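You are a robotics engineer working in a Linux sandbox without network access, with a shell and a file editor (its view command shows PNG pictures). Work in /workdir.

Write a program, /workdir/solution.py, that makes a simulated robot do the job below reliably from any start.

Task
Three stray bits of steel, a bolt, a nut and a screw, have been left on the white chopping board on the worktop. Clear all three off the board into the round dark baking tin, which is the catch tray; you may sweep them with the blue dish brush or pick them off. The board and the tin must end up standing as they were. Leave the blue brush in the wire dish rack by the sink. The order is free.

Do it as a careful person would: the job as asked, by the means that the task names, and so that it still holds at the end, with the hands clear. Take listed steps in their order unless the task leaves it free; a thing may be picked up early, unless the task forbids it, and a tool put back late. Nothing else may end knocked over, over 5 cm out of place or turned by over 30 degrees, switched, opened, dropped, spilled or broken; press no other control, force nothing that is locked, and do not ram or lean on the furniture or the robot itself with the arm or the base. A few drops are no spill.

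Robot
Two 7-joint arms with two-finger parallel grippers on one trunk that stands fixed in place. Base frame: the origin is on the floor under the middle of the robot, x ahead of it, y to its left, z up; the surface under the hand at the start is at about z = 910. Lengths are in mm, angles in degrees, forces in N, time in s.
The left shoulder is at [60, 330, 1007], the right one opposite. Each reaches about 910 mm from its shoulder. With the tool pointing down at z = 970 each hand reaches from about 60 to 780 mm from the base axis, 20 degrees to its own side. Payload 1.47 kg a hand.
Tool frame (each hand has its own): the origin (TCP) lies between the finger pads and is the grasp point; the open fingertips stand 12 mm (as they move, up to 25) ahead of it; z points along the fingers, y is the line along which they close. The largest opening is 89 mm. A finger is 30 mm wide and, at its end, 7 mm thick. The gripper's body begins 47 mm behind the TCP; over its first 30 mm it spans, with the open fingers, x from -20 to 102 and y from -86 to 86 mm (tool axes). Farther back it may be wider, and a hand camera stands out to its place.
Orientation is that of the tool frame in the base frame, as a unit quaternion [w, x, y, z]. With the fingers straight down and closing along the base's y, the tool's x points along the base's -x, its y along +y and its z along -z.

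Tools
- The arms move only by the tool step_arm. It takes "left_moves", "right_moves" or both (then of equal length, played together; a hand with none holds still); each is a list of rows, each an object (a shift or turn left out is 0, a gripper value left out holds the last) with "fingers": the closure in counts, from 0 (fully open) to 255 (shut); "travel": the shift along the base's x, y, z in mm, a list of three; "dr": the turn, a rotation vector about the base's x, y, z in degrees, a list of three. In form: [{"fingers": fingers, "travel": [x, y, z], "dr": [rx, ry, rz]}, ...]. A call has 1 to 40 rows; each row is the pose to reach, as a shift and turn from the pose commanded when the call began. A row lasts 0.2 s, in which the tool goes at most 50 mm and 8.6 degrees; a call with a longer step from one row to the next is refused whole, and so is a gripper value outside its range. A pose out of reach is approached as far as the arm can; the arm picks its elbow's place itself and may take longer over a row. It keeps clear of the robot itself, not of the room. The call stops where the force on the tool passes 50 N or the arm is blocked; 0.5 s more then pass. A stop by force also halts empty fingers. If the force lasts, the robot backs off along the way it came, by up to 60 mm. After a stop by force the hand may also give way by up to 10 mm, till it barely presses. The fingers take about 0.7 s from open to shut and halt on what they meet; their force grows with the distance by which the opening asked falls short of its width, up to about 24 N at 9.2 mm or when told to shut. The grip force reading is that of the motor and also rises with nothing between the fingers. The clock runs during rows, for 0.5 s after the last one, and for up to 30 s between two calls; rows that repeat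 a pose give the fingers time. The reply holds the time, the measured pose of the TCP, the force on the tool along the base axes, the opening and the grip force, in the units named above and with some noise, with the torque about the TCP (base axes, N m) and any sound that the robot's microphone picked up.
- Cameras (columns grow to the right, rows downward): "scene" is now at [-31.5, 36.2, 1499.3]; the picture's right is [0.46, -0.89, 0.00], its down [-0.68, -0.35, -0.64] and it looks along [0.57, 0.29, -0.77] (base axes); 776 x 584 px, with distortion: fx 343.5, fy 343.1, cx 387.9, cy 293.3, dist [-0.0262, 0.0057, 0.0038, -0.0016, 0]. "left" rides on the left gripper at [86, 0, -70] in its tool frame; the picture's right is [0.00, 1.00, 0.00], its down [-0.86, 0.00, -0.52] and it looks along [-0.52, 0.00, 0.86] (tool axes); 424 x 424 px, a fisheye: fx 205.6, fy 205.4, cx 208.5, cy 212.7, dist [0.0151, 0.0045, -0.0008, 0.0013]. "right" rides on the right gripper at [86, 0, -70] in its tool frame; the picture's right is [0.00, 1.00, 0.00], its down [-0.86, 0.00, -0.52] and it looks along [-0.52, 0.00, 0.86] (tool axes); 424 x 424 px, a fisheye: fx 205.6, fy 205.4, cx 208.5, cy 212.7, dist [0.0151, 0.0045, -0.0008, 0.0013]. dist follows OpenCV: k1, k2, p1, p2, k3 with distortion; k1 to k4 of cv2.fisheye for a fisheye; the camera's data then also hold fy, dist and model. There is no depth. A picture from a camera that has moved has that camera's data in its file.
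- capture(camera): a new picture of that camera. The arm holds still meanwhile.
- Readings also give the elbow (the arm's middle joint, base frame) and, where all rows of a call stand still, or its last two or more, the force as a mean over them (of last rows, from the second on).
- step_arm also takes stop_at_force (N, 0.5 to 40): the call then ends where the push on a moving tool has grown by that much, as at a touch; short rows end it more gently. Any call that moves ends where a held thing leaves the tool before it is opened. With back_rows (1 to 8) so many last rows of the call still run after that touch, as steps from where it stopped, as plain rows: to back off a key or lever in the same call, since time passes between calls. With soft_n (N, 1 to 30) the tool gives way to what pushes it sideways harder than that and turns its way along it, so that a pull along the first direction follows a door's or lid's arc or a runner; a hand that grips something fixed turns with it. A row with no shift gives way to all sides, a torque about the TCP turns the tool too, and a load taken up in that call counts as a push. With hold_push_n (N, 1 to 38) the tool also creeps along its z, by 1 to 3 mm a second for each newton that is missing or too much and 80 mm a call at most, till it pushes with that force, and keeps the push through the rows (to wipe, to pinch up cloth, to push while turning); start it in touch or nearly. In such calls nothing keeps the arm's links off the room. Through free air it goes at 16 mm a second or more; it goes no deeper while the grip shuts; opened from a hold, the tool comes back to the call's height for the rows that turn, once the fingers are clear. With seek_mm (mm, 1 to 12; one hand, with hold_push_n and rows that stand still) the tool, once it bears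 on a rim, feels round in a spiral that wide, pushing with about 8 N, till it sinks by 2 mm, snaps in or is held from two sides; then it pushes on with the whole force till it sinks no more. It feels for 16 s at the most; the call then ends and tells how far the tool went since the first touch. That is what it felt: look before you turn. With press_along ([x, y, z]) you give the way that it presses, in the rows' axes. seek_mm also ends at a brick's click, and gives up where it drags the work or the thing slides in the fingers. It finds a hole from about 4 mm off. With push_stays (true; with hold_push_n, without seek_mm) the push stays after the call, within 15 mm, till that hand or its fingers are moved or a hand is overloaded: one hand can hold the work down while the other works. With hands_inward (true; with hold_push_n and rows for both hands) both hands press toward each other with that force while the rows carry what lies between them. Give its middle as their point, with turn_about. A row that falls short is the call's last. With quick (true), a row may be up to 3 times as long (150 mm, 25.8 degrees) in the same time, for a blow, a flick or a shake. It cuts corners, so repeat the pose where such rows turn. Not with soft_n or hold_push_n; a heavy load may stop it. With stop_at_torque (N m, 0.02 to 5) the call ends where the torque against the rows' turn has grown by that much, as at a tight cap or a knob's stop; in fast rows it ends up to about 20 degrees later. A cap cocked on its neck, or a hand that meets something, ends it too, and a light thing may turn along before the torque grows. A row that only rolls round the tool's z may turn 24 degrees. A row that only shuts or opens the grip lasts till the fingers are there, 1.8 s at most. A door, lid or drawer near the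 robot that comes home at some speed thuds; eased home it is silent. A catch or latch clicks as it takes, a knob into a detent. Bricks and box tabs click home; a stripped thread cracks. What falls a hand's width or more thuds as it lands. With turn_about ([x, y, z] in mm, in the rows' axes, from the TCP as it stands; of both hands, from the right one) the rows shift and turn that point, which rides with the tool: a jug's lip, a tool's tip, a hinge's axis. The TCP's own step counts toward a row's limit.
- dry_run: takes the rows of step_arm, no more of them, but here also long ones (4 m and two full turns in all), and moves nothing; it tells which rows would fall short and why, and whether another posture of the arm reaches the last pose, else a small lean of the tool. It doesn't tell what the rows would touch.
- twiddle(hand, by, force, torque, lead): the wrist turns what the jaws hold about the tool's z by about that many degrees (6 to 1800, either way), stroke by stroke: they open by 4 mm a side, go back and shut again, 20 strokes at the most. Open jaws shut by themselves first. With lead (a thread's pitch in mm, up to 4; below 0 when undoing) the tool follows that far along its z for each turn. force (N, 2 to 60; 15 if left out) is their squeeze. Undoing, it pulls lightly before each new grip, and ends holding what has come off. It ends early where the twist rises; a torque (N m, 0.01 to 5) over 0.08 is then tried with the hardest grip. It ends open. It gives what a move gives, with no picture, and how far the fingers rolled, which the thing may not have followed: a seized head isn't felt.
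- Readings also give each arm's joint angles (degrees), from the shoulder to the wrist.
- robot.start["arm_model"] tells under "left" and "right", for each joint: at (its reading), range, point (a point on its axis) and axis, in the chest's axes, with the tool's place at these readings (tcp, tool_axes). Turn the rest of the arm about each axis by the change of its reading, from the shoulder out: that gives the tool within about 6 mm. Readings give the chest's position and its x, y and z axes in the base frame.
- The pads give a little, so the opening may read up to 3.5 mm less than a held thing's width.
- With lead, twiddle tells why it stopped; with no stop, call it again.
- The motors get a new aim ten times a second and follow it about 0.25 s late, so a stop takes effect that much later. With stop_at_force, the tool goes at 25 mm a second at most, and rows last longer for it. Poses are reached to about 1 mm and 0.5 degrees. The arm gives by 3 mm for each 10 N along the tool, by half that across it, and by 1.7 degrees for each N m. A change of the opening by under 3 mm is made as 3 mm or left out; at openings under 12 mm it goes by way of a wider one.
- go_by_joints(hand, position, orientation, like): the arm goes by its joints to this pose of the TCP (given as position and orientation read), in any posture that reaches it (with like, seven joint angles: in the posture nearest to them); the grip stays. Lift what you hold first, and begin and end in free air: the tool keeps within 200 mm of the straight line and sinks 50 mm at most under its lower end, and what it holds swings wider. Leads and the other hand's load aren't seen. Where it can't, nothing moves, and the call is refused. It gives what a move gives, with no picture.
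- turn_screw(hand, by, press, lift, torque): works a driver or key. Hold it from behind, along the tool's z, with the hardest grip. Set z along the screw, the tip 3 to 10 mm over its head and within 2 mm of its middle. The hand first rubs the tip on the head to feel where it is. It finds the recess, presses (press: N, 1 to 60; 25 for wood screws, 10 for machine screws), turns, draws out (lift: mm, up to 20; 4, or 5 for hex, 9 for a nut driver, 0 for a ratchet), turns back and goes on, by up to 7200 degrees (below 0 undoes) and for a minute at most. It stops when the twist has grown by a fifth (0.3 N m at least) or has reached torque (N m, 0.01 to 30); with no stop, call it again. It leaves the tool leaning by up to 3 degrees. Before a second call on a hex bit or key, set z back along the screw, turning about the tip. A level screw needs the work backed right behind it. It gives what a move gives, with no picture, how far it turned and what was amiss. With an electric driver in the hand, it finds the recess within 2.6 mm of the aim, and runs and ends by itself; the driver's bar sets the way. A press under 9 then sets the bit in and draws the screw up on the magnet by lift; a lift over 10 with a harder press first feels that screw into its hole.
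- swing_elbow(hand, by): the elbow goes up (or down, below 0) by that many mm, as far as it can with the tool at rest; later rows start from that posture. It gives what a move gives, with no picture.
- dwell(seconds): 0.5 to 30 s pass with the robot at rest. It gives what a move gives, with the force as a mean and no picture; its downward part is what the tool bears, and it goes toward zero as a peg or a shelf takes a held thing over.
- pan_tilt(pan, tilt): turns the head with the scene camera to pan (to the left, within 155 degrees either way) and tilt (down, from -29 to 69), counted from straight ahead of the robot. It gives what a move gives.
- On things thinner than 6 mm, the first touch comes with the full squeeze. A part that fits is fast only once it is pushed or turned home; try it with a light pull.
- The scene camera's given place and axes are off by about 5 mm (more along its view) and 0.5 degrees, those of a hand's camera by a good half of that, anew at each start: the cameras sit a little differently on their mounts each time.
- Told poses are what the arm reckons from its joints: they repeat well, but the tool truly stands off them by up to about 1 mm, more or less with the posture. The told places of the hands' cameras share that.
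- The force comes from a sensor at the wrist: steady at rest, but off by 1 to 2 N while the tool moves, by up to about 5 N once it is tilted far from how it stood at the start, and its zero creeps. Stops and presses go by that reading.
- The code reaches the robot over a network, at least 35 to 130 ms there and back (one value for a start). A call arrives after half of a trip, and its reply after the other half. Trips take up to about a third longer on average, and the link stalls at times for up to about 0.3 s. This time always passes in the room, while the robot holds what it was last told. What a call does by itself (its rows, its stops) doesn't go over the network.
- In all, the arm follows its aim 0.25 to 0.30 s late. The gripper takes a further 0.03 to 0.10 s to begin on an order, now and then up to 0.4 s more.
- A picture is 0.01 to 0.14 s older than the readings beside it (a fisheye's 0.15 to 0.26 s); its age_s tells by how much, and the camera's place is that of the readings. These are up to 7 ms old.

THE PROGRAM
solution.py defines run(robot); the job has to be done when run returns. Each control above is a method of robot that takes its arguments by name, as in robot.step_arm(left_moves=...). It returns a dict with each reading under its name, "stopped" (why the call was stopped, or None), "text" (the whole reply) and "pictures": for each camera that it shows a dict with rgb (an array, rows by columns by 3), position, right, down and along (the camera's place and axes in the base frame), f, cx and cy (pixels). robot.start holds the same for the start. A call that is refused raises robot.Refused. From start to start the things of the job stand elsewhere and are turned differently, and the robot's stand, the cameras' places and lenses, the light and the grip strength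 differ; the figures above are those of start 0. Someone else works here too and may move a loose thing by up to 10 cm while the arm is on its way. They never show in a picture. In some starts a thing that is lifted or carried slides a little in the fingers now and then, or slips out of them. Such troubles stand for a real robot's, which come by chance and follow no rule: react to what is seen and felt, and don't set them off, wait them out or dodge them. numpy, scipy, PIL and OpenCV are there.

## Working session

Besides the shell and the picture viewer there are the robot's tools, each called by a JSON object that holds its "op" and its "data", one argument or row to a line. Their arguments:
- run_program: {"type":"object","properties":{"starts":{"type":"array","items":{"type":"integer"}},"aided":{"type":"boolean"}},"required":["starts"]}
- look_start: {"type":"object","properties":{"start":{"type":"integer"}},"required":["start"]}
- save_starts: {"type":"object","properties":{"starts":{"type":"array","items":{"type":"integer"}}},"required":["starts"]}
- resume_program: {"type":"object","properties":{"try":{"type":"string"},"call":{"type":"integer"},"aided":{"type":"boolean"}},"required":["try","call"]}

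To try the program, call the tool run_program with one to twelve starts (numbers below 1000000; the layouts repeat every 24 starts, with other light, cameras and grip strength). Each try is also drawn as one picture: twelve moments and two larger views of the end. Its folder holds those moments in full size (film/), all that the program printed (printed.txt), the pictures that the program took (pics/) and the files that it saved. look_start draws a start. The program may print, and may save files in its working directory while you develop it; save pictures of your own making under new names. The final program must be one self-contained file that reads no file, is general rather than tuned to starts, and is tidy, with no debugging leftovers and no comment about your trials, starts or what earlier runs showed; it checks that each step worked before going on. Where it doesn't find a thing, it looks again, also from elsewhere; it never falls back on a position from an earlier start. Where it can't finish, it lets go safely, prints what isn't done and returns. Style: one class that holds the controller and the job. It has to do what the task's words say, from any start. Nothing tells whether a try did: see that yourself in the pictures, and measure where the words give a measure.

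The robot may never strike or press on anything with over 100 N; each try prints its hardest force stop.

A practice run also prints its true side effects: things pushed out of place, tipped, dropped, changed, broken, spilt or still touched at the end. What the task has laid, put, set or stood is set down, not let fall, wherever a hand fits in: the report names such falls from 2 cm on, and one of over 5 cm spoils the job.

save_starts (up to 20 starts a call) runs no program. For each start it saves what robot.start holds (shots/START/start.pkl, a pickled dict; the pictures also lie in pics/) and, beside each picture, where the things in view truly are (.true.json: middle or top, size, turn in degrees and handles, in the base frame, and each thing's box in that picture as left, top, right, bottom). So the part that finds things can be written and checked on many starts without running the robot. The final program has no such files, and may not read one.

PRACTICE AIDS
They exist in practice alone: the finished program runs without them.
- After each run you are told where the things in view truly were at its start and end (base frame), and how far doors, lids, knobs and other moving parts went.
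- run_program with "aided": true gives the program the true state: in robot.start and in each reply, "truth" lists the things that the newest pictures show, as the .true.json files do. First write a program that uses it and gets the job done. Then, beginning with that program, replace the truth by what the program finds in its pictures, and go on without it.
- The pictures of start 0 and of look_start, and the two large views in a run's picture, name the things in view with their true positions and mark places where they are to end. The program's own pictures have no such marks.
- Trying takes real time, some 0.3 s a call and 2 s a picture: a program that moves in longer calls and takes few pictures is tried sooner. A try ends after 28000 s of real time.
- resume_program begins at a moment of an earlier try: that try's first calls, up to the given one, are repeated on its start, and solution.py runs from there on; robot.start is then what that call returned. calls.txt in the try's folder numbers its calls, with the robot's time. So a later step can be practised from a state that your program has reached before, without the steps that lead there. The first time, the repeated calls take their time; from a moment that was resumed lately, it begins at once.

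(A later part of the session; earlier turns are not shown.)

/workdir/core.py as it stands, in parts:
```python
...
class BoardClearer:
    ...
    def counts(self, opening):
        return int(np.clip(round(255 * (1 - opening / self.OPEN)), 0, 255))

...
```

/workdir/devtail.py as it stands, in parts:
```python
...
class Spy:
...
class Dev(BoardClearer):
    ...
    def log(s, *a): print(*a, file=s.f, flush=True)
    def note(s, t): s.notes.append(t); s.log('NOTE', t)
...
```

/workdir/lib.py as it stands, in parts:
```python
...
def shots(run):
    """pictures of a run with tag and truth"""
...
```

{"op": "run_program", "data": {
  "starts": [2,31,37,49,51,52,53,54],
  "aided": true
}}

```text
start 2: the program ran to its end; ended at 164 s after 115 calls; force stops 0; side effects: none; picture: runs/009_start2/film.png
truly, at the start (base frame, mm): bolt middle [527.0, 270.0, 926.0], turned -90.0 degrees; sandwich tin middle [666.0, -39.0, 933.0], turned 168.0 degrees; steel nut middle [447.0, 270.0, 924.0], turned -90.0 degrees; steel screw middle [487.0, 200.0, 925.0], turned -90.0 degrees; dish brush middle [487.0, 420.0, 930.0], turned 0.0 degrees; dish rack top [590.0, 680.0, 941.0], turned 0.0 degrees; chopping board middle [487.0, 240.0, 915.0], turned 0.0 degrees; dishwasher start button middle [404.0, 45.0, 794.0], slid to -0.0 (shut 0.0, open 3.0)
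truly, at the end (base frame, mm): bolt middle [630.0, -62.0, 919.0], turned -121.0 degrees; sandwich tin middle [666.0, -39.0, 933.0], turned 168.0 degrees; steel nut middle [662.0, 0.0, 917.0], turned -98.0 degrees; dish brush middle [578.0, 685.0, 960.0], turned -1.0 degrees; dish rack top [590.0, 680.0, 941.0], turned 0.0 degrees; dish rack middle [581.0, 744.0, 973.0], turned 0.0 degrees; tap lever middle [405.0, 900.0, 992.0], turned to -0.0 degrees (shut 0.0, open 60.0); gas hob front left knob middle [460.0, -490.0, 929.0], turned to 0.0 degrees (shut 0.0, open 160.0); gas hob back left knob middle [460.0, -556.0, 929.0], turned to 0.0 degrees (shut 0.0, open 160.0); front left burner cap middle [565.0, -320.0, 940.0], turned -90.0 degrees; kitchen roll middle [737.0, 436.0, 1043.0], turned -90.0 degrees; front left pan support middle [565.0, -320.0, 938.0], turned -90.0 degrees; gas hob back right knob middle [460.0, -622.0, 929.0], turned to 0.0 degrees (shut 0.0, open 160.0)
truly, parts that move: dishwasher start button slides from 0 (shut) to 3 (open) mm: -0 at the start, -0 to -0 on the way, -0 at the end; gas hob front left knob turns from 0 (shut) to 160 (open) degrees: 0 at the start, 0 to 0 on the way, 0 at the end; gas hob back left knob turns from 0 (shut) to 160 (open) degrees: 0 at the start, 0 to 0 on the way, 0 at the end; gas hob back right knob turns from 0 (shut) to 160 (open) degrees: 0 at the start, 0 to 0 on the way, 0 at the end; dishwasher programme button slides from 0 (shut) to 3 (open) mm: -0 at the start, -0 to -0 on the way, -0 at the end; oven function knob turns from 0 (shut) to 180 (open) degrees: 0 at the start, 0 to 0 on the way, 0 at the end; tap lever turns from 0 (shut) to 60 (open) degrees: -0 at the start, -0 to -0 on the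 way, -0 at the end; third second corner socket switch turns from -7 (shut) to 7 (open) degrees: 7 at the start, 7 to 7 on the way, 7 at the end
t=164.3 pics=30 minElbow=1168 in_tin=3 | pick_bit failed t=58.6

start 31: the program ran to its end; ended at 155 s after 103 calls; force stops 0; side effects: none; picture: runs/009_start31/film.png
truly, at the start (base frame, mm): bolt middle [600.0, 260.0, 926.0], turned -90.0 degrees; sandwich tin middle [514.0, 0.0, 933.0], turned -178.0 degrees; steel nut middle [520.0, 260.0, 924.0], turned -90.0 degrees; dish brush middle [497.0, 463.0, 930.0], turned 53.0 degrees; dish rack top [590.0, 730.0, 941.0], turned 0.0 degrees; dishwasher start button middle [404.0, 95.0, 794.0], slid to -0.0 (shut 0.0, open 3.0); dishwasher programme button middle [404.0, 151.0, 794.0], slid to -0.0 (shut 0.0, open 3.0); chopping board middle [560.0, 230.0, 915.0], turned 0.0 degrees; dish rack middle [581.0, 794.0, 973.0], turned 0.0 degrees; front left burner cap middle [565.0, -270.0, 940.0], turned -90.0 degrees; kitchen roll middle [810.0, 426.0, 1043.0], turned -90.0 degrees; front left pan support middle [565.0, -270.0, 938.0], turned -90.0 degrees; oven function knob middle [395.0, -230.0, 792.0], turned to 0.0 degrees (shut 0.0, open 180.0)
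truly, at the end (base frame, mm): bolt middle [479.0, -16.0, 919.0], turned -126.0 degrees; sandwich tin middle [514.0, 0.0, 933.0], turned -178.0 degrees; steel nut middle [511.0, 40.0, 917.0], turned -116.0 degrees; steel screw middle [530.0, -13.0, 918.0], turned -126.0 degrees; dish brush middle [587.0, 736.0, 961.0], turned 0.0 degrees; dish rack top [590.0, 730.0, 941.0], turned 0.0 degrees; dish rack middle [581.0, 794.0, 973.0], turned 0.0 degrees; tap lever middle [405.0, 950.0, 992.0], turned to -0.0 degrees (shut 0.0, open 60.0); gas hob front left knob middle [460.0, -440.0, 929.0], turned to 0.0 degrees (shut 0.0, open 160.0); tap spout middle [289.0, 955.0, 1185.0], turned to 0.0 degrees (shut 0.0, open 100.0); gas hob back left knob middle [460.0, -506.0, 929.0], turned to 0.0 degrees (shut 0.0, open 160.0); gas hob back right knob middle [460.0, -572.0, 929.0], turned to 0.0 degrees (shut 0.0, open 160.0); front left burner cap middle [565.0, -270.0, 940.0], turned -90.0 degrees; front left pan support middle [565.0, -270.0, 938.0], turned -90.0 degrees; oven temperature knob middle [395.0, -405.0, 792.0], turned to 0.0 degrees (shut 0.0, open 260.0); oven function knob middle [395.0, -230.0, 792.0], turned to 0.0 degrees (shut 0.0, open 180.0)
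truly, parts that move: dishwasher start button slides from 0 (shut) to 3 (open) mm: -0 at the start, -0 to -0 on the way, -0 at the end; dishwasher programme button slides from 0 (shut) to 3 (open) mm: -0 at the start, -0 to -0 on the way, -0 at the end; oven function knob turns from 0 (shut) to 180 (open) degrees: 0 at the start, 0 to 0 on the way, 0 at the end; gas hob front left knob turns from 0 (shut) to 160 (open) degrees: 0 at the start, 0 to 0 on the way, 0 at the end; gas hob back left knob turns from 0 (shut) to 160 (open) degrees: 0 at the start, 0 to 0 on the way, 0 at the end; gas hob back right knob turns from 0 (shut) to 160 (open) degrees: 0 at the start, 0 to 0 on the way, 0 at the end; oven temperature knob turns from 0 (shut) to 260 (open) degrees: 0 at the start, 0 to 0 on the way, 0 at the end; gas hob front right knob turns from 0 (shut) to 160 (open) degrees: 0 at the start, 0 to 0 on the way, 0 at the end
t=155.0 pics=27 minElbow=1201 in_tin=3

start 37: the program ran to its end; ended at 158 s after 109 calls; force stops 0; side effects: none; picture: runs/009_start37/film.png
truly, at the start (base frame, mm): bolt middle [500.0, 223.0, 926.0], turned -90.0 degrees; sandwich tin middle [538.0, -43.0, 933.0], turned -104.0 degrees; steel nut middle [420.0, 223.0, 924.0], turned -90.0 degrees; steel screw middle [460.0, 153.0, 925.0], turned -90.0 degrees; dish brush middle [401.0, 452.0, 930.0], turned 7.0 degrees; dish rack top [490.0, 680.0, 941.0], turned 0.0 degrees; chopping board middle [460.0, 193.0, 915.0], turned 0.0 degrees; dishwasher start button middle [304.0, 45.0, 794.0], slid to -0.0 (shut 0.0, open 3.0); dishwasher programme button middle [304.0, 101.0, 794.0], slid to -0.0 (shut 0.0, open 3.0); front left burner cap middle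 [465.0, -320.0, 940.0], turned -90.0 degrees; front left pan support middle [465.0, -320.0, 938.0], turned -90.0 degrees
truly, at the end (base frame, mm): bolt middle [502.0, -54.0, 919.0], turned -128.0 degrees; sandwich tin middle [538.0, -43.0, 933.0], turned -104.0 degrees; steel nut middle [541.0, -4.0, 917.0], turned -107.0 degrees; steel screw middle [557.0, -58.0, 918.0], turned -128.0 degrees; dish brush middle [485.0, 690.0, 960.0], turned 0.0 degrees; dish rack top [490.0, 680.0, 941.0], turned 0.0 degrees; dish rack middle [480.0, 744.0, 973.0], turned 0.0 degrees; gas hob front left knob middle [360.0, -490.0, 929.0], turned to 0.0 degrees (shut 0.0, open 160.0); front left burner cap middle [465.0, -320.0, 940.0], turned -90.0 degrees; front left pan support middle [465.0, -320.0, 938.0], turned -90.0 degrees; tap lever middle [305.0, 900.0, 992.0], turned to -0.0 degrees (shut 0.0, open 60.0); gas hob back left knob middle [360.0, -556.0, 929.0], turned to 0.0 degrees (shut 0.0, open 160.0); tap spout middle [189.0, 906.0, 1185.0], turned to 0.0 degrees (shut 0.0, open 100.0); gas hob back right knob middle [360.0, -622.0, 929.0], turned to 0.0 degrees (shut 0.0, open 160.0); oven function knob middle [295.0, -280.0, 792.0], turned to 0.0 degrees (shut 0.0, open 180.0); oven temperature knob middle [295.0, -455.0, 792.0], turned to 0.0 degrees (shut 0.0, open 260.0)
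truly, parts that move: dishwasher start button slides from 0 (shut) to 3 (open) mm: -0 at the start, -0 to -0 on the way, -0 at the end; dishwasher programme button slides from 0 (shut) to 3 (open) mm: -0 at the start, -0 to -0 on the way, -0 at the end; gas hob front left knob turns from 0 (shut) to 160 (open) degrees: 0 at the start, 0 to 0 on the way, 0 at the end; gas hob back left knob turns from 0 (shut) to 160 (open) degrees: 0 at the start, 0 to 0 on the way, 0 at the end; gas hob back right knob turns from 0 (shut) to 160 (open) degrees: 0 at the start, 0 to 0 on the way, 0 at the end; oven function knob turns from 0 (shut) to 180 (open) degrees: 0 at the start, 0 to 0 on the way, 0 at the end; oven temperature knob turns from 0 (shut) to 260 (open) degrees: 0 at the start, 0 to 0 on the way, 0 at the end; dishwasher power button slides from 0 (shut) to 3 (open) mm: -0 at the start, -0 to -0 on the way, -0 at the end
t=157.8 pics=30 minElbow=1218 in_tin=3 | pick_bit failed t=78.6

start 49: the program ran to its end; ended at 150 s after 103 calls; force stops 0; side effects: none; picture: runs/009_start49/film.png
truly, at the start (base frame, mm): bolt middle [600.0, 254.0, 926.0], turned -90.0 degrees; sandwich tin middle [475.0, -7.0, 933.0], turned 6.0 degrees; steel nut middle [520.0, 254.0, 924.0], turned -90.0 degrees; dish brush middle [545.0, 424.0, 930.0], turned -151.0 degrees; chopping board middle [560.0, 224.0, 915.0], turned 0.0 degrees; dish rack middle [581.0, 794.0, 973.0], turned 0.0 degrees; kitchen roll middle [810.0, 420.0, 1043.0], turned -90.0 degrees
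truly, at the end (base frame, mm): bolt middle [437.0, -17.0, 919.0], turned -129.0 degrees; sandwich tin middle [475.0, -7.0, 933.0], turned 6.0 degrees; steel nut middle [477.0, 35.0, 917.0], turned -118.0 degrees; steel screw middle [493.0, -20.0, 918.0], turned -129.0 degrees; dish brush middle [600.0, 737.0, 961.0], turned -178.0 degrees; dish rack top [590.0, 730.0, 941.0], turned 0.0 degrees; dish rack middle [581.0, 794.0, 973.0], turned 0.0 degrees; tap lever middle [405.0, 950.0, 992.0], turned to -0.0 degrees (shut 0.0, open 60.0); tap spout middle [289.0, 955.0, 1185.0], turned to 0.0 degrees (shut 0.0, open 100.0); gas hob front left knob middle [460.0, -440.0, 929.0], turned to 0.0 degrees (shut 0.0, open 160.0); gas hob back left knob middle [460.0, -506.0, 929.0], turned to 0.0 degrees (shut 0.0, open 160.0); front left burner cap middle [565.0, -270.0, 940.0], turned -90.0 degrees; gas hob back right knob middle [460.0, -572.0, 929.0], turned to 0.0 degrees (shut 0.0, open 160.0); front left pan support middle [565.0, -270.0, 938.0], turned -90.0 degrees
truly, parts that move: gas hob front left knob turns from 0 (shut) to 160 (open) degrees: 0 at the start, 0 to 0 on the way, 0 at the end; gas hob back left knob turns from 0 (shut) to 160 (open) degrees: 0 at the start, 0 to 0 on the way, 0 at the end; gas hob back right knob turns from 0 (shut) to 160 (open) degrees: 0 at the start, 0 to 0 on the way, 0 at the end; oven function knob turns from 0 (shut) to 180 (open) degrees: 0 at the start, 0 to 0 on the way, 0 at the end; oven temperature knob turns from 0 (shut) to 260 (open) degrees: 0 at the start, 0 to 0 on the way, 0 at the end; tap lever turns from 0 (shut) to 60 (open) degrees: -0 at the start, -0 to -0 on the way, -0 at the end; tap spout turns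 from 0 (shut) to 100 (open) degrees: 0 at the start, 0 to 0 on the way, 0 at the end; third second corner socket switch turns from -7 (shut) to 7 (open) degrees: 7 at the start, 7 to 7 on the way, 7 at the end
t=150.3 pics=27 minElbow=1202 in_tin=3

start 51: the program ran to its end; ended at 171 s after 118 calls; force stops 0; side effects: none; picture: runs/009_start51/film.png
truly, at the start (base frame, mm): bolt middle [657.0, 270.0, 926.0], turned -90.0 degrees; sandwich tin middle [534.0, -29.0, 933.0], turned 156.0 degrees; steel nut middle [577.0, 270.0, 924.0], turned -90.0 degrees; dish brush middle [656.0, 442.0, 930.0], turned 0.0 degrees; dish rack top [590.0, 680.0, 941.0], turned 0.0 degrees; dishwasher start button middle [404.0, 45.0, 794.0], slid to -0.0 (shut 0.0, open 3.0); dishwasher programme button middle [404.0, 101.0, 794.0], slid to -0.0 (shut 0.0, open 3.0); chopping board middle [617.0, 240.0, 915.0], turned 0.0 degrees
truly, at the end (base frame, mm): bolt middle [498.0, -41.0, 919.0], turned -127.0 degrees; sandwich tin middle [534.0, -29.0, 933.0], turned 156.0 degrees; steel nut middle [532.0, 10.0, 917.0], turned -120.0 degrees; steel screw middle [553.0, -45.0, 918.0], turned -127.0 degrees; dish brush middle [578.0, 688.0, 960.0], turned 1.0 degrees; dish rack top [590.0, 680.0, 941.0], turned 0.0 degrees; dish rack middle [580.0, 744.0, 973.0], turned 0.0 degrees; tap lever middle [405.0, 900.0, 992.0], turned to -0.0 degrees (shut 0.0, open 60.0); tap spout middle [289.0, 906.0, 1185.0], turned to 0.0 degrees (shut 0.0, open 100.0); gas hob front left knob middle [460.0, -490.0, 929.0], turned to 0.0 degrees (shut 0.0, open 160.0); gas hob back left knob middle [460.0, -556.0, 929.0], turned to 0.0 degrees (shut 0.0,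 open 160.0); front left burner cap middle [565.0, -320.0, 940.0], turned -90.0 degrees; front left pan support middle [565.0, -320.0, 938.0], turned -90.0 degrees; oven function knob middle [395.0, -280.0, 792.0], turned to 0.0 degrees (shut 0.0, open 180.0); oven temperature knob middle [395.0, -455.0, 792.0], turned to 0.0 degrees (shut 0.0, open 260.0); gas hob back right knob middle [460.0, -622.0, 929.0], turned to 0.0 degrees (shut 0.0, open 160.0)
truly, parts that move: dishwasher start button slides from 0 (shut) to 3 (open) mm: -0 at the start, -0 to -0 on the way, -0 at the end; dishwasher programme button slides from 0 (shut) to 3 (open) mm: -0 at the start, -0 to -0 on the way, -0 at the end; gas hob front left knob turns from 0 (shut) to 160 (open) degrees: 0 at the start, 0 to 0 on the way, 0 at the end; gas hob back left knob turns from 0 (shut) to 160 (open) degrees: 0 at the start, 0 to 0 on the way, 0 at the end; oven function knob turns from 0 (shut) to 180 (open) degrees: 0 at the start, 0 to 0 on the way, 0 at the end; oven temperature knob turns from 0 (shut) to 260 (open) degrees: 0 at the start, 0 to 0 on the way, 0 at the end; gas hob back right knob turns from 0 (shut) to 160 (open) degrees: 0 at the start, 0 to 0 on the way, 0 at the end; gas hob front right knob turns from 0 (shut) to 160 (open) degrees: 0 at the start, 0 to 0 on the way, 0 at the end
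t=171.1 pics=31 minElbow=1215 in_tin=3 | STOP t=81.9 [614.9 199.1 995. ] stopped in row 3 (left hand): the held thing left the tool; the commanded pose is now the  | put_back t=83.9 | put_in_tin failed t=83.9

start 52: the program ran to its end; ended at 168 s after 115 calls; force stops 0; side effects: none; picture: runs/009_start52/film.png
truly, at the start (base frame, mm): bolt middle [485.0, 270.0, 926.0], turned -90.0 degrees; sandwich tin middle [546.0, -39.0, 933.0], turned 65.0 degrees; steel nut middle [405.0, 270.0, 924.0], turned -90.0 degrees; steel screw middle [445.0, 200.0, 925.0], turned -90.0 degrees; dish brush middle [474.0, 446.0, 930.0], turned 161.0 degrees; dish rack top [540.0, 680.0, 941.0], turned 0.0 degrees; chopping board middle [445.0, 240.0, 915.0], turned 0.0 degrees; dishwasher start button middle [354.0, 45.0, 794.0], slid to -0.0 (shut 0.0, open 3.0); dishwasher programme button middle [354.0, 101.0, 794.0], slid to -0.0 (shut 0.0, open 3.0)
truly, at the end (base frame, mm): bolt middle [511.0, -52.0, 919.0], turned -127.0 degrees; sandwich tin middle [546.0, -39.0, 933.0], turned 65.0 degrees; steel nut middle [544.0, 2.0, 917.0], turned -117.0 degrees; steel screw middle [561.0, -54.0, 918.0], turned -128.0 degrees; dish brush middle [550.0, 688.0, 961.0], turned -180.0 degrees; dish rack top [540.0, 680.0, 941.0], turned 0.0 degrees; dish rack middle [531.0, 744.0, 973.0], turned 0.0 degrees; tap lever middle [355.0, 900.0, 992.0], turned to -0.0 degrees (shut 0.0, open 60.0); gas hob front left knob middle [410.0, -490.0, 929.0], turned to 0.0 degrees (shut 0.0, open 160.0); tap spout middle [239.0, 905.0, 1185.0], turned to 0.0 degrees (shut 0.0, open 100.0); front left burner cap middle [515.0, -320.0, 940.0], turned -90.0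 degrees; front left pan support middle [515.0, -320.0, 938.0], turned -90.0 degrees; gas hob back left knob middle [410.0, -556.0, 929.0], turned to 0.0 degrees (shut 0.0, open 160.0); oven function knob middle [345.0, -280.0, 792.0], turned to 0.0 degrees (shut 0.0, open 180.0); oven temperature knob middle [345.0, -455.0, 792.0], turned to 0.0 degrees (shut 0.0, open 260.0); kitchen roll middle [695.0, 436.0, 1043.0], turned -90.0 degrees
truly, parts that move: dishwasher start button slides from 0 (shut) to 3 (open) mm: -0 at the start, -0 to -0 on the way, -0 at the end; dishwasher programme button slides from 0 (shut) to 3 (open) mm: -0 at the start, -0 to -0 on the way, -0 at the end; gas hob front left knob turns from 0 (shut) to 160 (open) degrees: 0 at the start, 0 to 0 on the way, 0 at the end; gas hob back left knob turns from 0 (shut) to 160 (open) degrees: 0 at the start, 0 to 0 on the way, 0 at the end; oven function knob turns from 0 (shut) to 180 (open) degrees: 0 at the start, 0 to 0 on the way, 0 at the end; gas hob back right knob turns from 0 (shut) to 160 (open) degrees: 0 at the start, 0 to 0 on the way, 0 at the end; oven temperature knob turns from 0 (shut) to 260 (open) degrees: 0 at the start, 0 to 0 on the way, 0 at the end; gas hob front right knob turns from 0 (shut) to 160 (open) degrees: 0 at the start, 0 to 0 on the way, 0 at the end
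t=168.2 pics=30 minElbow=1214 in_tin=3 | pick_bit failed t=84.2

start 53: the program ran to its end; ended at 144 s after 103 calls; force stops 0; side effects: none; picture: runs/009_start53/film.png
truly, at the start (base frame, mm): bolt middle [478.0, 270.0, 926.0], turned -90.0 degrees; sandwich tin middle [518.0, -1.0, 933.0], turned -170.0 degrees; steel nut middle [398.0, 270.0, 924.0], turned -90.0 degrees; steel screw middle [438.0, 200.0, 925.0], turned -90.0 degrees; dish brush middle [438.0, 420.0, 930.0], turned 0.0 degrees; dish rack top [540.0, 680.0, 941.0], turned 0.0 degrees; chopping board middle [438.0, 240.0, 915.0], turned 0.0 degrees; dishwasher start button middle [354.0, 45.0, 794.0], slid to -0.0 (shut 0.0, open 3.0); dishwasher programme button middle [354.0, 101.0, 794.0], slid to -0.0 (shut 0.0, open 3.0)
truly, at the end (base frame, mm): bolt middle [482.0, -13.0, 919.0], turned -126.0 degrees; sandwich tin middle [518.0, -1.0, 933.0], turned -170.0 degrees; steel nut middle [514.0, 38.0, 917.0], turned -114.0 degrees; steel screw middle [532.0, -17.0, 918.0], turned -126.0 degrees; dish brush middle [537.0, 689.0, 961.0], turned 1.0 degrees; dish rack top [540.0, 680.0, 941.0], turned 0.0 degrees; dish rack middle [531.0, 744.0, 973.0], turned 0.0 degrees; tap lever middle [355.0, 900.0, 992.0], turned to -0.0 degrees (shut 0.0, open 60.0); gas hob front left knob middle [410.0, -490.0, 929.0], turned to 0.0 degrees (shut 0.0, open 160.0); front left burner cap middle [515.0, -320.0, 940.0], turned -90.0 degrees; front left pan support middle [515.0, -320.0, 938.0], turned -90.0 degrees; gas hob back left knob middle [410.0, -556.0, 929.0], turned to 0.0 degrees (shut 0.0, open 160.0); kitchen roll middle [688.0, 436.0, 1043.0], turned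 -90.0 degrees; oven function knob middle [345.0, -280.0, 792.0], turned to 0.0 degrees (shut 0.0, open 180.0); oven temperature knob middle [345.0, -455.0, 792.0], turned to 0.0 degrees (shut 0.0, open 260.0); kitchen roll holder middle [703.0, 425.0, 1084.0], turned -90.0 degrees
truly, parts that move: dishwasher start button slides from 0 (shut) to 3 (open) mm: -0 at the start, -0 to -0 on the way, -0 at the end; dishwasher programme button slides from 0 (shut) to 3 (open) mm: -0 at the start, -0 to -0 on the way, -0 at the end; gas hob front left knob turns from 0 (shut) to 160 (open) degrees: 0 at the start, 0 to 0 on the way, 0 at the end; gas hob back left knob turns from 0 (shut) to 160 (open) degrees: 0 at the start, 0 to 0 on the way, 0 at the end; gas hob back right knob turns from 0 (shut) to 160 (open) degrees: 0 at the start, 0 to 0 on the way, 0 at the end; oven function knob turns from 0 (shut) to 180 (open) degrees: 0 at the start, 0 to 0 on the way, 0 at the end; oven temperature knob turns from 0 (shut) to 260 (open) degrees: 0 at the start, 0 to 0 on the way, 0 at the end; gas hob front right knob turns from 0 (shut) to 160 (open) degrees: 0 at the start, 0 to 0 on the way, 0 at the end
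t=143.6 pics=27 minElbow=1233 in_tin=3

start 54: the program ran to its end; ended at 152 s after 103 calls; force stops 0; side effects: none; picture: runs/009_start54/film.png
truly, at the start (base frame, mm): bolt middle [493.0, 270.0, 926.0], turned -90.0 degrees; sandwich tin middle [596.0, 3.0, 933.0], turned -14.0 degrees; steel nut middle [413.0, 270.0, 924.0], turned -90.0 degrees; steel screw middle [453.0, 200.0, 925.0], turned -90.0 degrees; dish brush middle [430.0, 450.0, 930.0], turned -157.0 degrees; dish rack top [540.0, 680.0, 941.0], turned 0.0 degrees; chopping board middle [453.0, 240.0, 915.0], turned 0.0 degrees; dishwasher start button middle [354.0, 45.0, 794.0], slid to -0.0 (shut 0.0, open 3.0); dishwasher programme button middle [354.0, 101.0, 794.0], slid to -0.0 (shut 0.0, open 3.0); front left burner cap middle [515.0, -320.0, 940.0], turned -90.0 degrees; kitchen roll middle [703.0, 436.0, 1043.0], turned -90.0 degrees; front left pan support middle [515.0, -320.0, 938.0], turned -90.0 degrees; dish rack middle [531.0, 744.0, 973.0], turned 0.0 degrees
truly, at the end (base frame, mm): bolt middle [559.0, -6.0, 919.0], turned -121.0 degrees; sandwich tin middle [596.0, 3.0, 933.0], turned -13.0 degrees; steel nut middle [593.0, 45.0, 917.0], turned -110.0 degrees; steel screw middle [615.0, -7.0, 918.0], turned -121.0 degrees; dish brush middle [541.0, 693.0, 961.0], turned -179.0 degrees; dish rack top [540.0, 680.0, 941.0], turned 0.0 degrees; dish rack middle [531.0, 744.0, 973.0], turned 0.0 degrees; tap lever middle [355.0, 900.0, 992.0], turned to -0.0 degrees (shut 0.0, open 60.0); tap spout middle [239.0, 905.0, 1185.0], turned to 0.0 degrees (shut 0.0, open 100.0); gas hob front left knob middle [410.0, -490.0, 929.0], turned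 to 0.0 degrees (shut 0.0, open 160.0); front left burner cap middle [515.0, -320.0, 940.0], turned -90.0 degrees; front left pan support middle [515.0, -320.0, 938.0], turned -90.0 degrees; gas hob back left knob middle [410.0, -556.0, 929.0], turned to 0.0 degrees (shut 0.0, open 160.0); kitchen roll middle [703.0, 436.0, 1043.0], turned -90.0 degrees; oven function knob middle [345.0, -280.0, 792.0], turned to 0.0 degrees (shut 0.0, open 180.0); oven temperature knob middle [345.0, -455.0, 792.0], turned to 0.0 degrees (shut 0.0, open 260.0)
truly, parts that move: dishwasher start button slides from 0 (shut) to 3 (open) mm: -0 at the start, -0 to -0 on the way, -0 at the end; dishwasher programme button slides from 0 (shut) to 3 (open) mm: -0 at the start, -0 to -0 on the way, -0 at the end; gas hob front left knob turns from 0 (shut) to 160 (open) degrees: 0 at the start, 0 to 0 on the way, 0 at the end; gas hob back left knob turns from 0 (shut) to 160 (open) degrees: 0 at the start, 0 to 0 on the way, 0 at the end; gas hob back right knob turns from 0 (shut) to 160 (open) degrees: 0 at the start, 0 to 0 on the way, 0 at the end; oven function knob turns from 0 (shut) to 180 (open) degrees: 0 at the start, 0 to 0 on the way, 0 at the end; oven temperature knob turns from 0 (shut) to 260 (open) degrees: 0 at the start, 0 to 0 on the way, 0 at the end; gas hob front right knob turns from 0 (shut) to 160 (open) degrees: 0 at the start, 0 to 0 on the way, 0 at the end
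t=151.5 pics=27 minElbow=1197 in_tin=3
```

View /workdir/runs/009_start2/film.png

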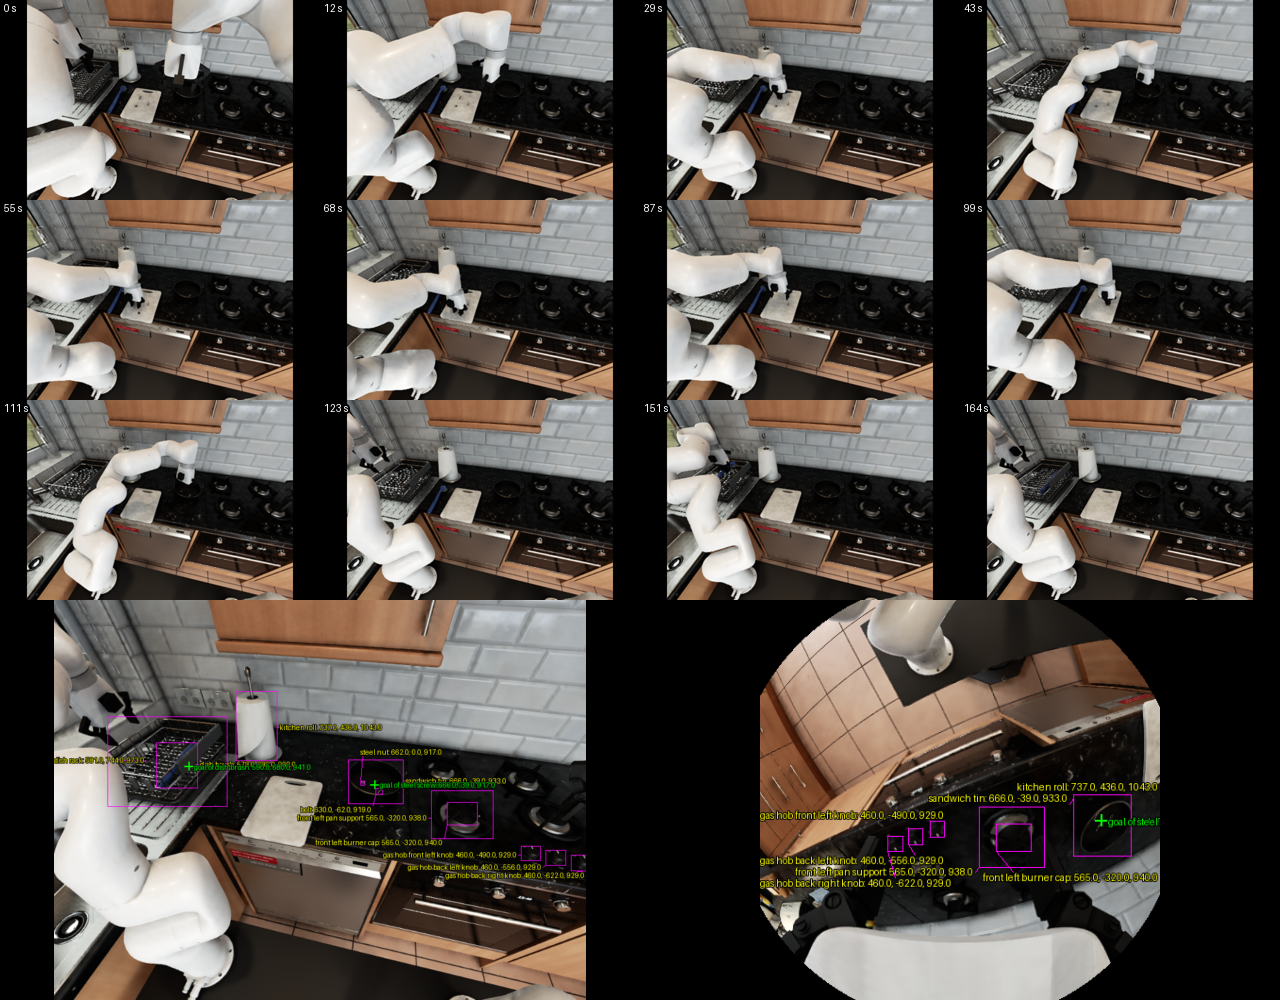

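```bash
cd /workdir && cat > summ.py <<'EOF'
import sys,glob,pickle,numpy as np
for r in sorted(glob.glob(f'runs/{sys.argv[1]}_*')):
    sh=pickle.load(open(r+'/shots.pkl','rb')); T=sh[-1]['truth']; T0=sh[3]['truth']
    tin=np.array(T['sandwich tin']['centre'][:2])
    d=[round(float(np.linalg.norm(np.array(T[n]['centre'][:2])-tin))) if n in T else None for n in ('bolt','steel nut','steel screw')]
    b=np.array(T['dish brush']['centre'])-T['dish rack']['top']
    mv=lambda n:np.round(np.array(T[n]['centre'])-T0[n]['centre']).tolist() if n in T0 else None
    moved=[l.strip()[6:] for l in open(r+'/log.txt') if 'MOVED' in l and any(k in l for k in ('board','tin','roll','rack'))]
    print(r[5:],'from tin',d,'brush',b,'board',mv('chopping board'),'tin',mv('sandwich tin'),moved or '')
EOF
python3 summ.py 009; grep -n -A12 "STOP" runs/009_start51/log.txt | cut -c1-200
```

```text
009_start2 from tin [43, 39, 21] brush [-12.   5.  19.] board [0.0, 0.0, 0.0] tin [0.0, 0.0, 0.0] 
009_start31 from tin [38, 40, 21] brush [-3.  6. 20.] board [0.0, 0.0, 0.0] tin [0.0, 0.0, 0.0] 
009_start37 from tin [38, 39, 24] brush [-5. 10. 19.] board [0.0, 0.0, 0.0] tin [0.0, 0.0, 0.0] 
009_start49 from tin [39, 42, 22] brush [10.  7. 20.] board [0.0, 0.0, 0.0] tin [0.0, 0.0, 0.0] 
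009_start51 from tin [38, 39, 25] brush [-12.   8.  19.] board [0.0, 0.0, 0.0] tin [0.0, 0.0, 0.0] 
009_start52 from tin [37, 41, 21] brush [10.  8. 20.] board [0.0, 0.0, 0.0] tin [0.0, 0.0, 0.0] 
009_start53 from tin [38, 39, 21] brush [-3.  9. 20.] board [0.0, 0.0, 0.0] tin [0.0, 0.0, 0.0] 
009_start54 from tin [38, 42, 21] brush [ 1. 13. 20.] board [0.0, 0.0, 0.0] tin [0.0, 0.0, 0.0] 
98:NOTE STOP t=81.9 [614.9 199.1 995. ] stopped in row 3 (left hand): the held thing left the tool; the commanded pose is now the 
99-pick_bit -> True (0.1s)
100-  83.1 l n1 [614.9, 199.0, 995.1] F [0.5, -0.5, -0.3] w 12.8 0.0 J [-14  22  34  88 -12  74  21] Ez 1263  
101-  83.9 l n1 [614.9, 199.0, 995.1] F [0.4, -0.5, -0.3] w 12.8 0.0 J [-14  22  34  88 -12  74  21] Ez 1263  
102-put_back -> None (0.0s)
103-NOTE put_back t=83.9
104-put_in_tin -> False (0.0s)
105-NOTE put_in_tin failed t=83.9
106-  85.7 l n6 [481.0, 10.0, 1004.7] F [0.1, 0.2, -0.1] w 88.8 0.1 J [ -3  14  45  98 -11  72   8] Ez 1283  
107-  pic 16 look/look_closely/look_into_tin
108-find_tin -> {cen=[534. -30.] ang=0 sco=0.33} (0.0s)
109-find_bits_in_tin -> [{cen=[498.2 -40.7] ang=141.6 len=32.8 wid=7.2 sco=202.7 flo=914.0}, {cen=[533.5  10.6] ang=140.4 len=15.6 wid=14.8 sco=151.0 flo=914.0}] (0.0s)
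110-look_into_tin -> None (0.1s)
```

```bash
cd /workdir && cat > devdrop.py <<'EOF'

DROP_BITS, DROP_BRUSH = 3, 1
_step = Spy.step_arm
def _dropping(s, **k):
    d = s.d
    if not hasattr(d, 'rng'):
        d.rng = np.random.default_rng(int(np.asarray(s.start['pictures']['left']['rgb']).sum()) % 100000); d.nb = d.nr = 0; d.last = -1
    names = [sys._getframe(i).f_code.co_name for i in range(1, 6)]
    rows = k.get('left_moves')
    far = rows and 'travel' in rows[-1] and np.linalg.norm(rows[-1]['travel'][:2]) > 120
    bit = far and d.gripping and 'put_in_tin' in names and d.nb < DROP_BITS and d.last != d.in_tin
    brush = far and d.gripping and 'lay_in_rack' in names and d.nr < DROP_BRUSH and rows[-1]['travel'][1] > 120
    if not (bit or brush): return _step(s, **k)
    if bit: d.nb += 1; d.last = d.in_tin
    else: d.nr += 1
    share = d.rng.uniform(0.3, 0.8) if bit else d.rng.uniform(0.35, 0.9)
    n = max(2, round(share * len(rows))); end = rows[-1]
    rows = [{'travel': (np.array(end['travel']) * share * i / n).tolist(), 'dr': (np.array(end['dr']) * share * i / n).tolist()} for i in range(1, n + 1)]
    rows[-1]['fingers'] = d.counts(d.state['left_width'] + 25)
    rows.append(dict(rows[-1]))
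    _step(s, left_moves=rows); l = dict(_step(s, left_moves=[{'fingers': 255}] * 3))
    l['stopped'] = 'dropped'; d.note(f"DROP {'bit' if bit else 'brush'} at {np.array(l['left_position'])}")
    return l
Spy.step_arm = _dropping
EOF
cat core.py devtail.py devdrop.py > solution.py && python3 -c "import solution"
```

```text
(no output)
```

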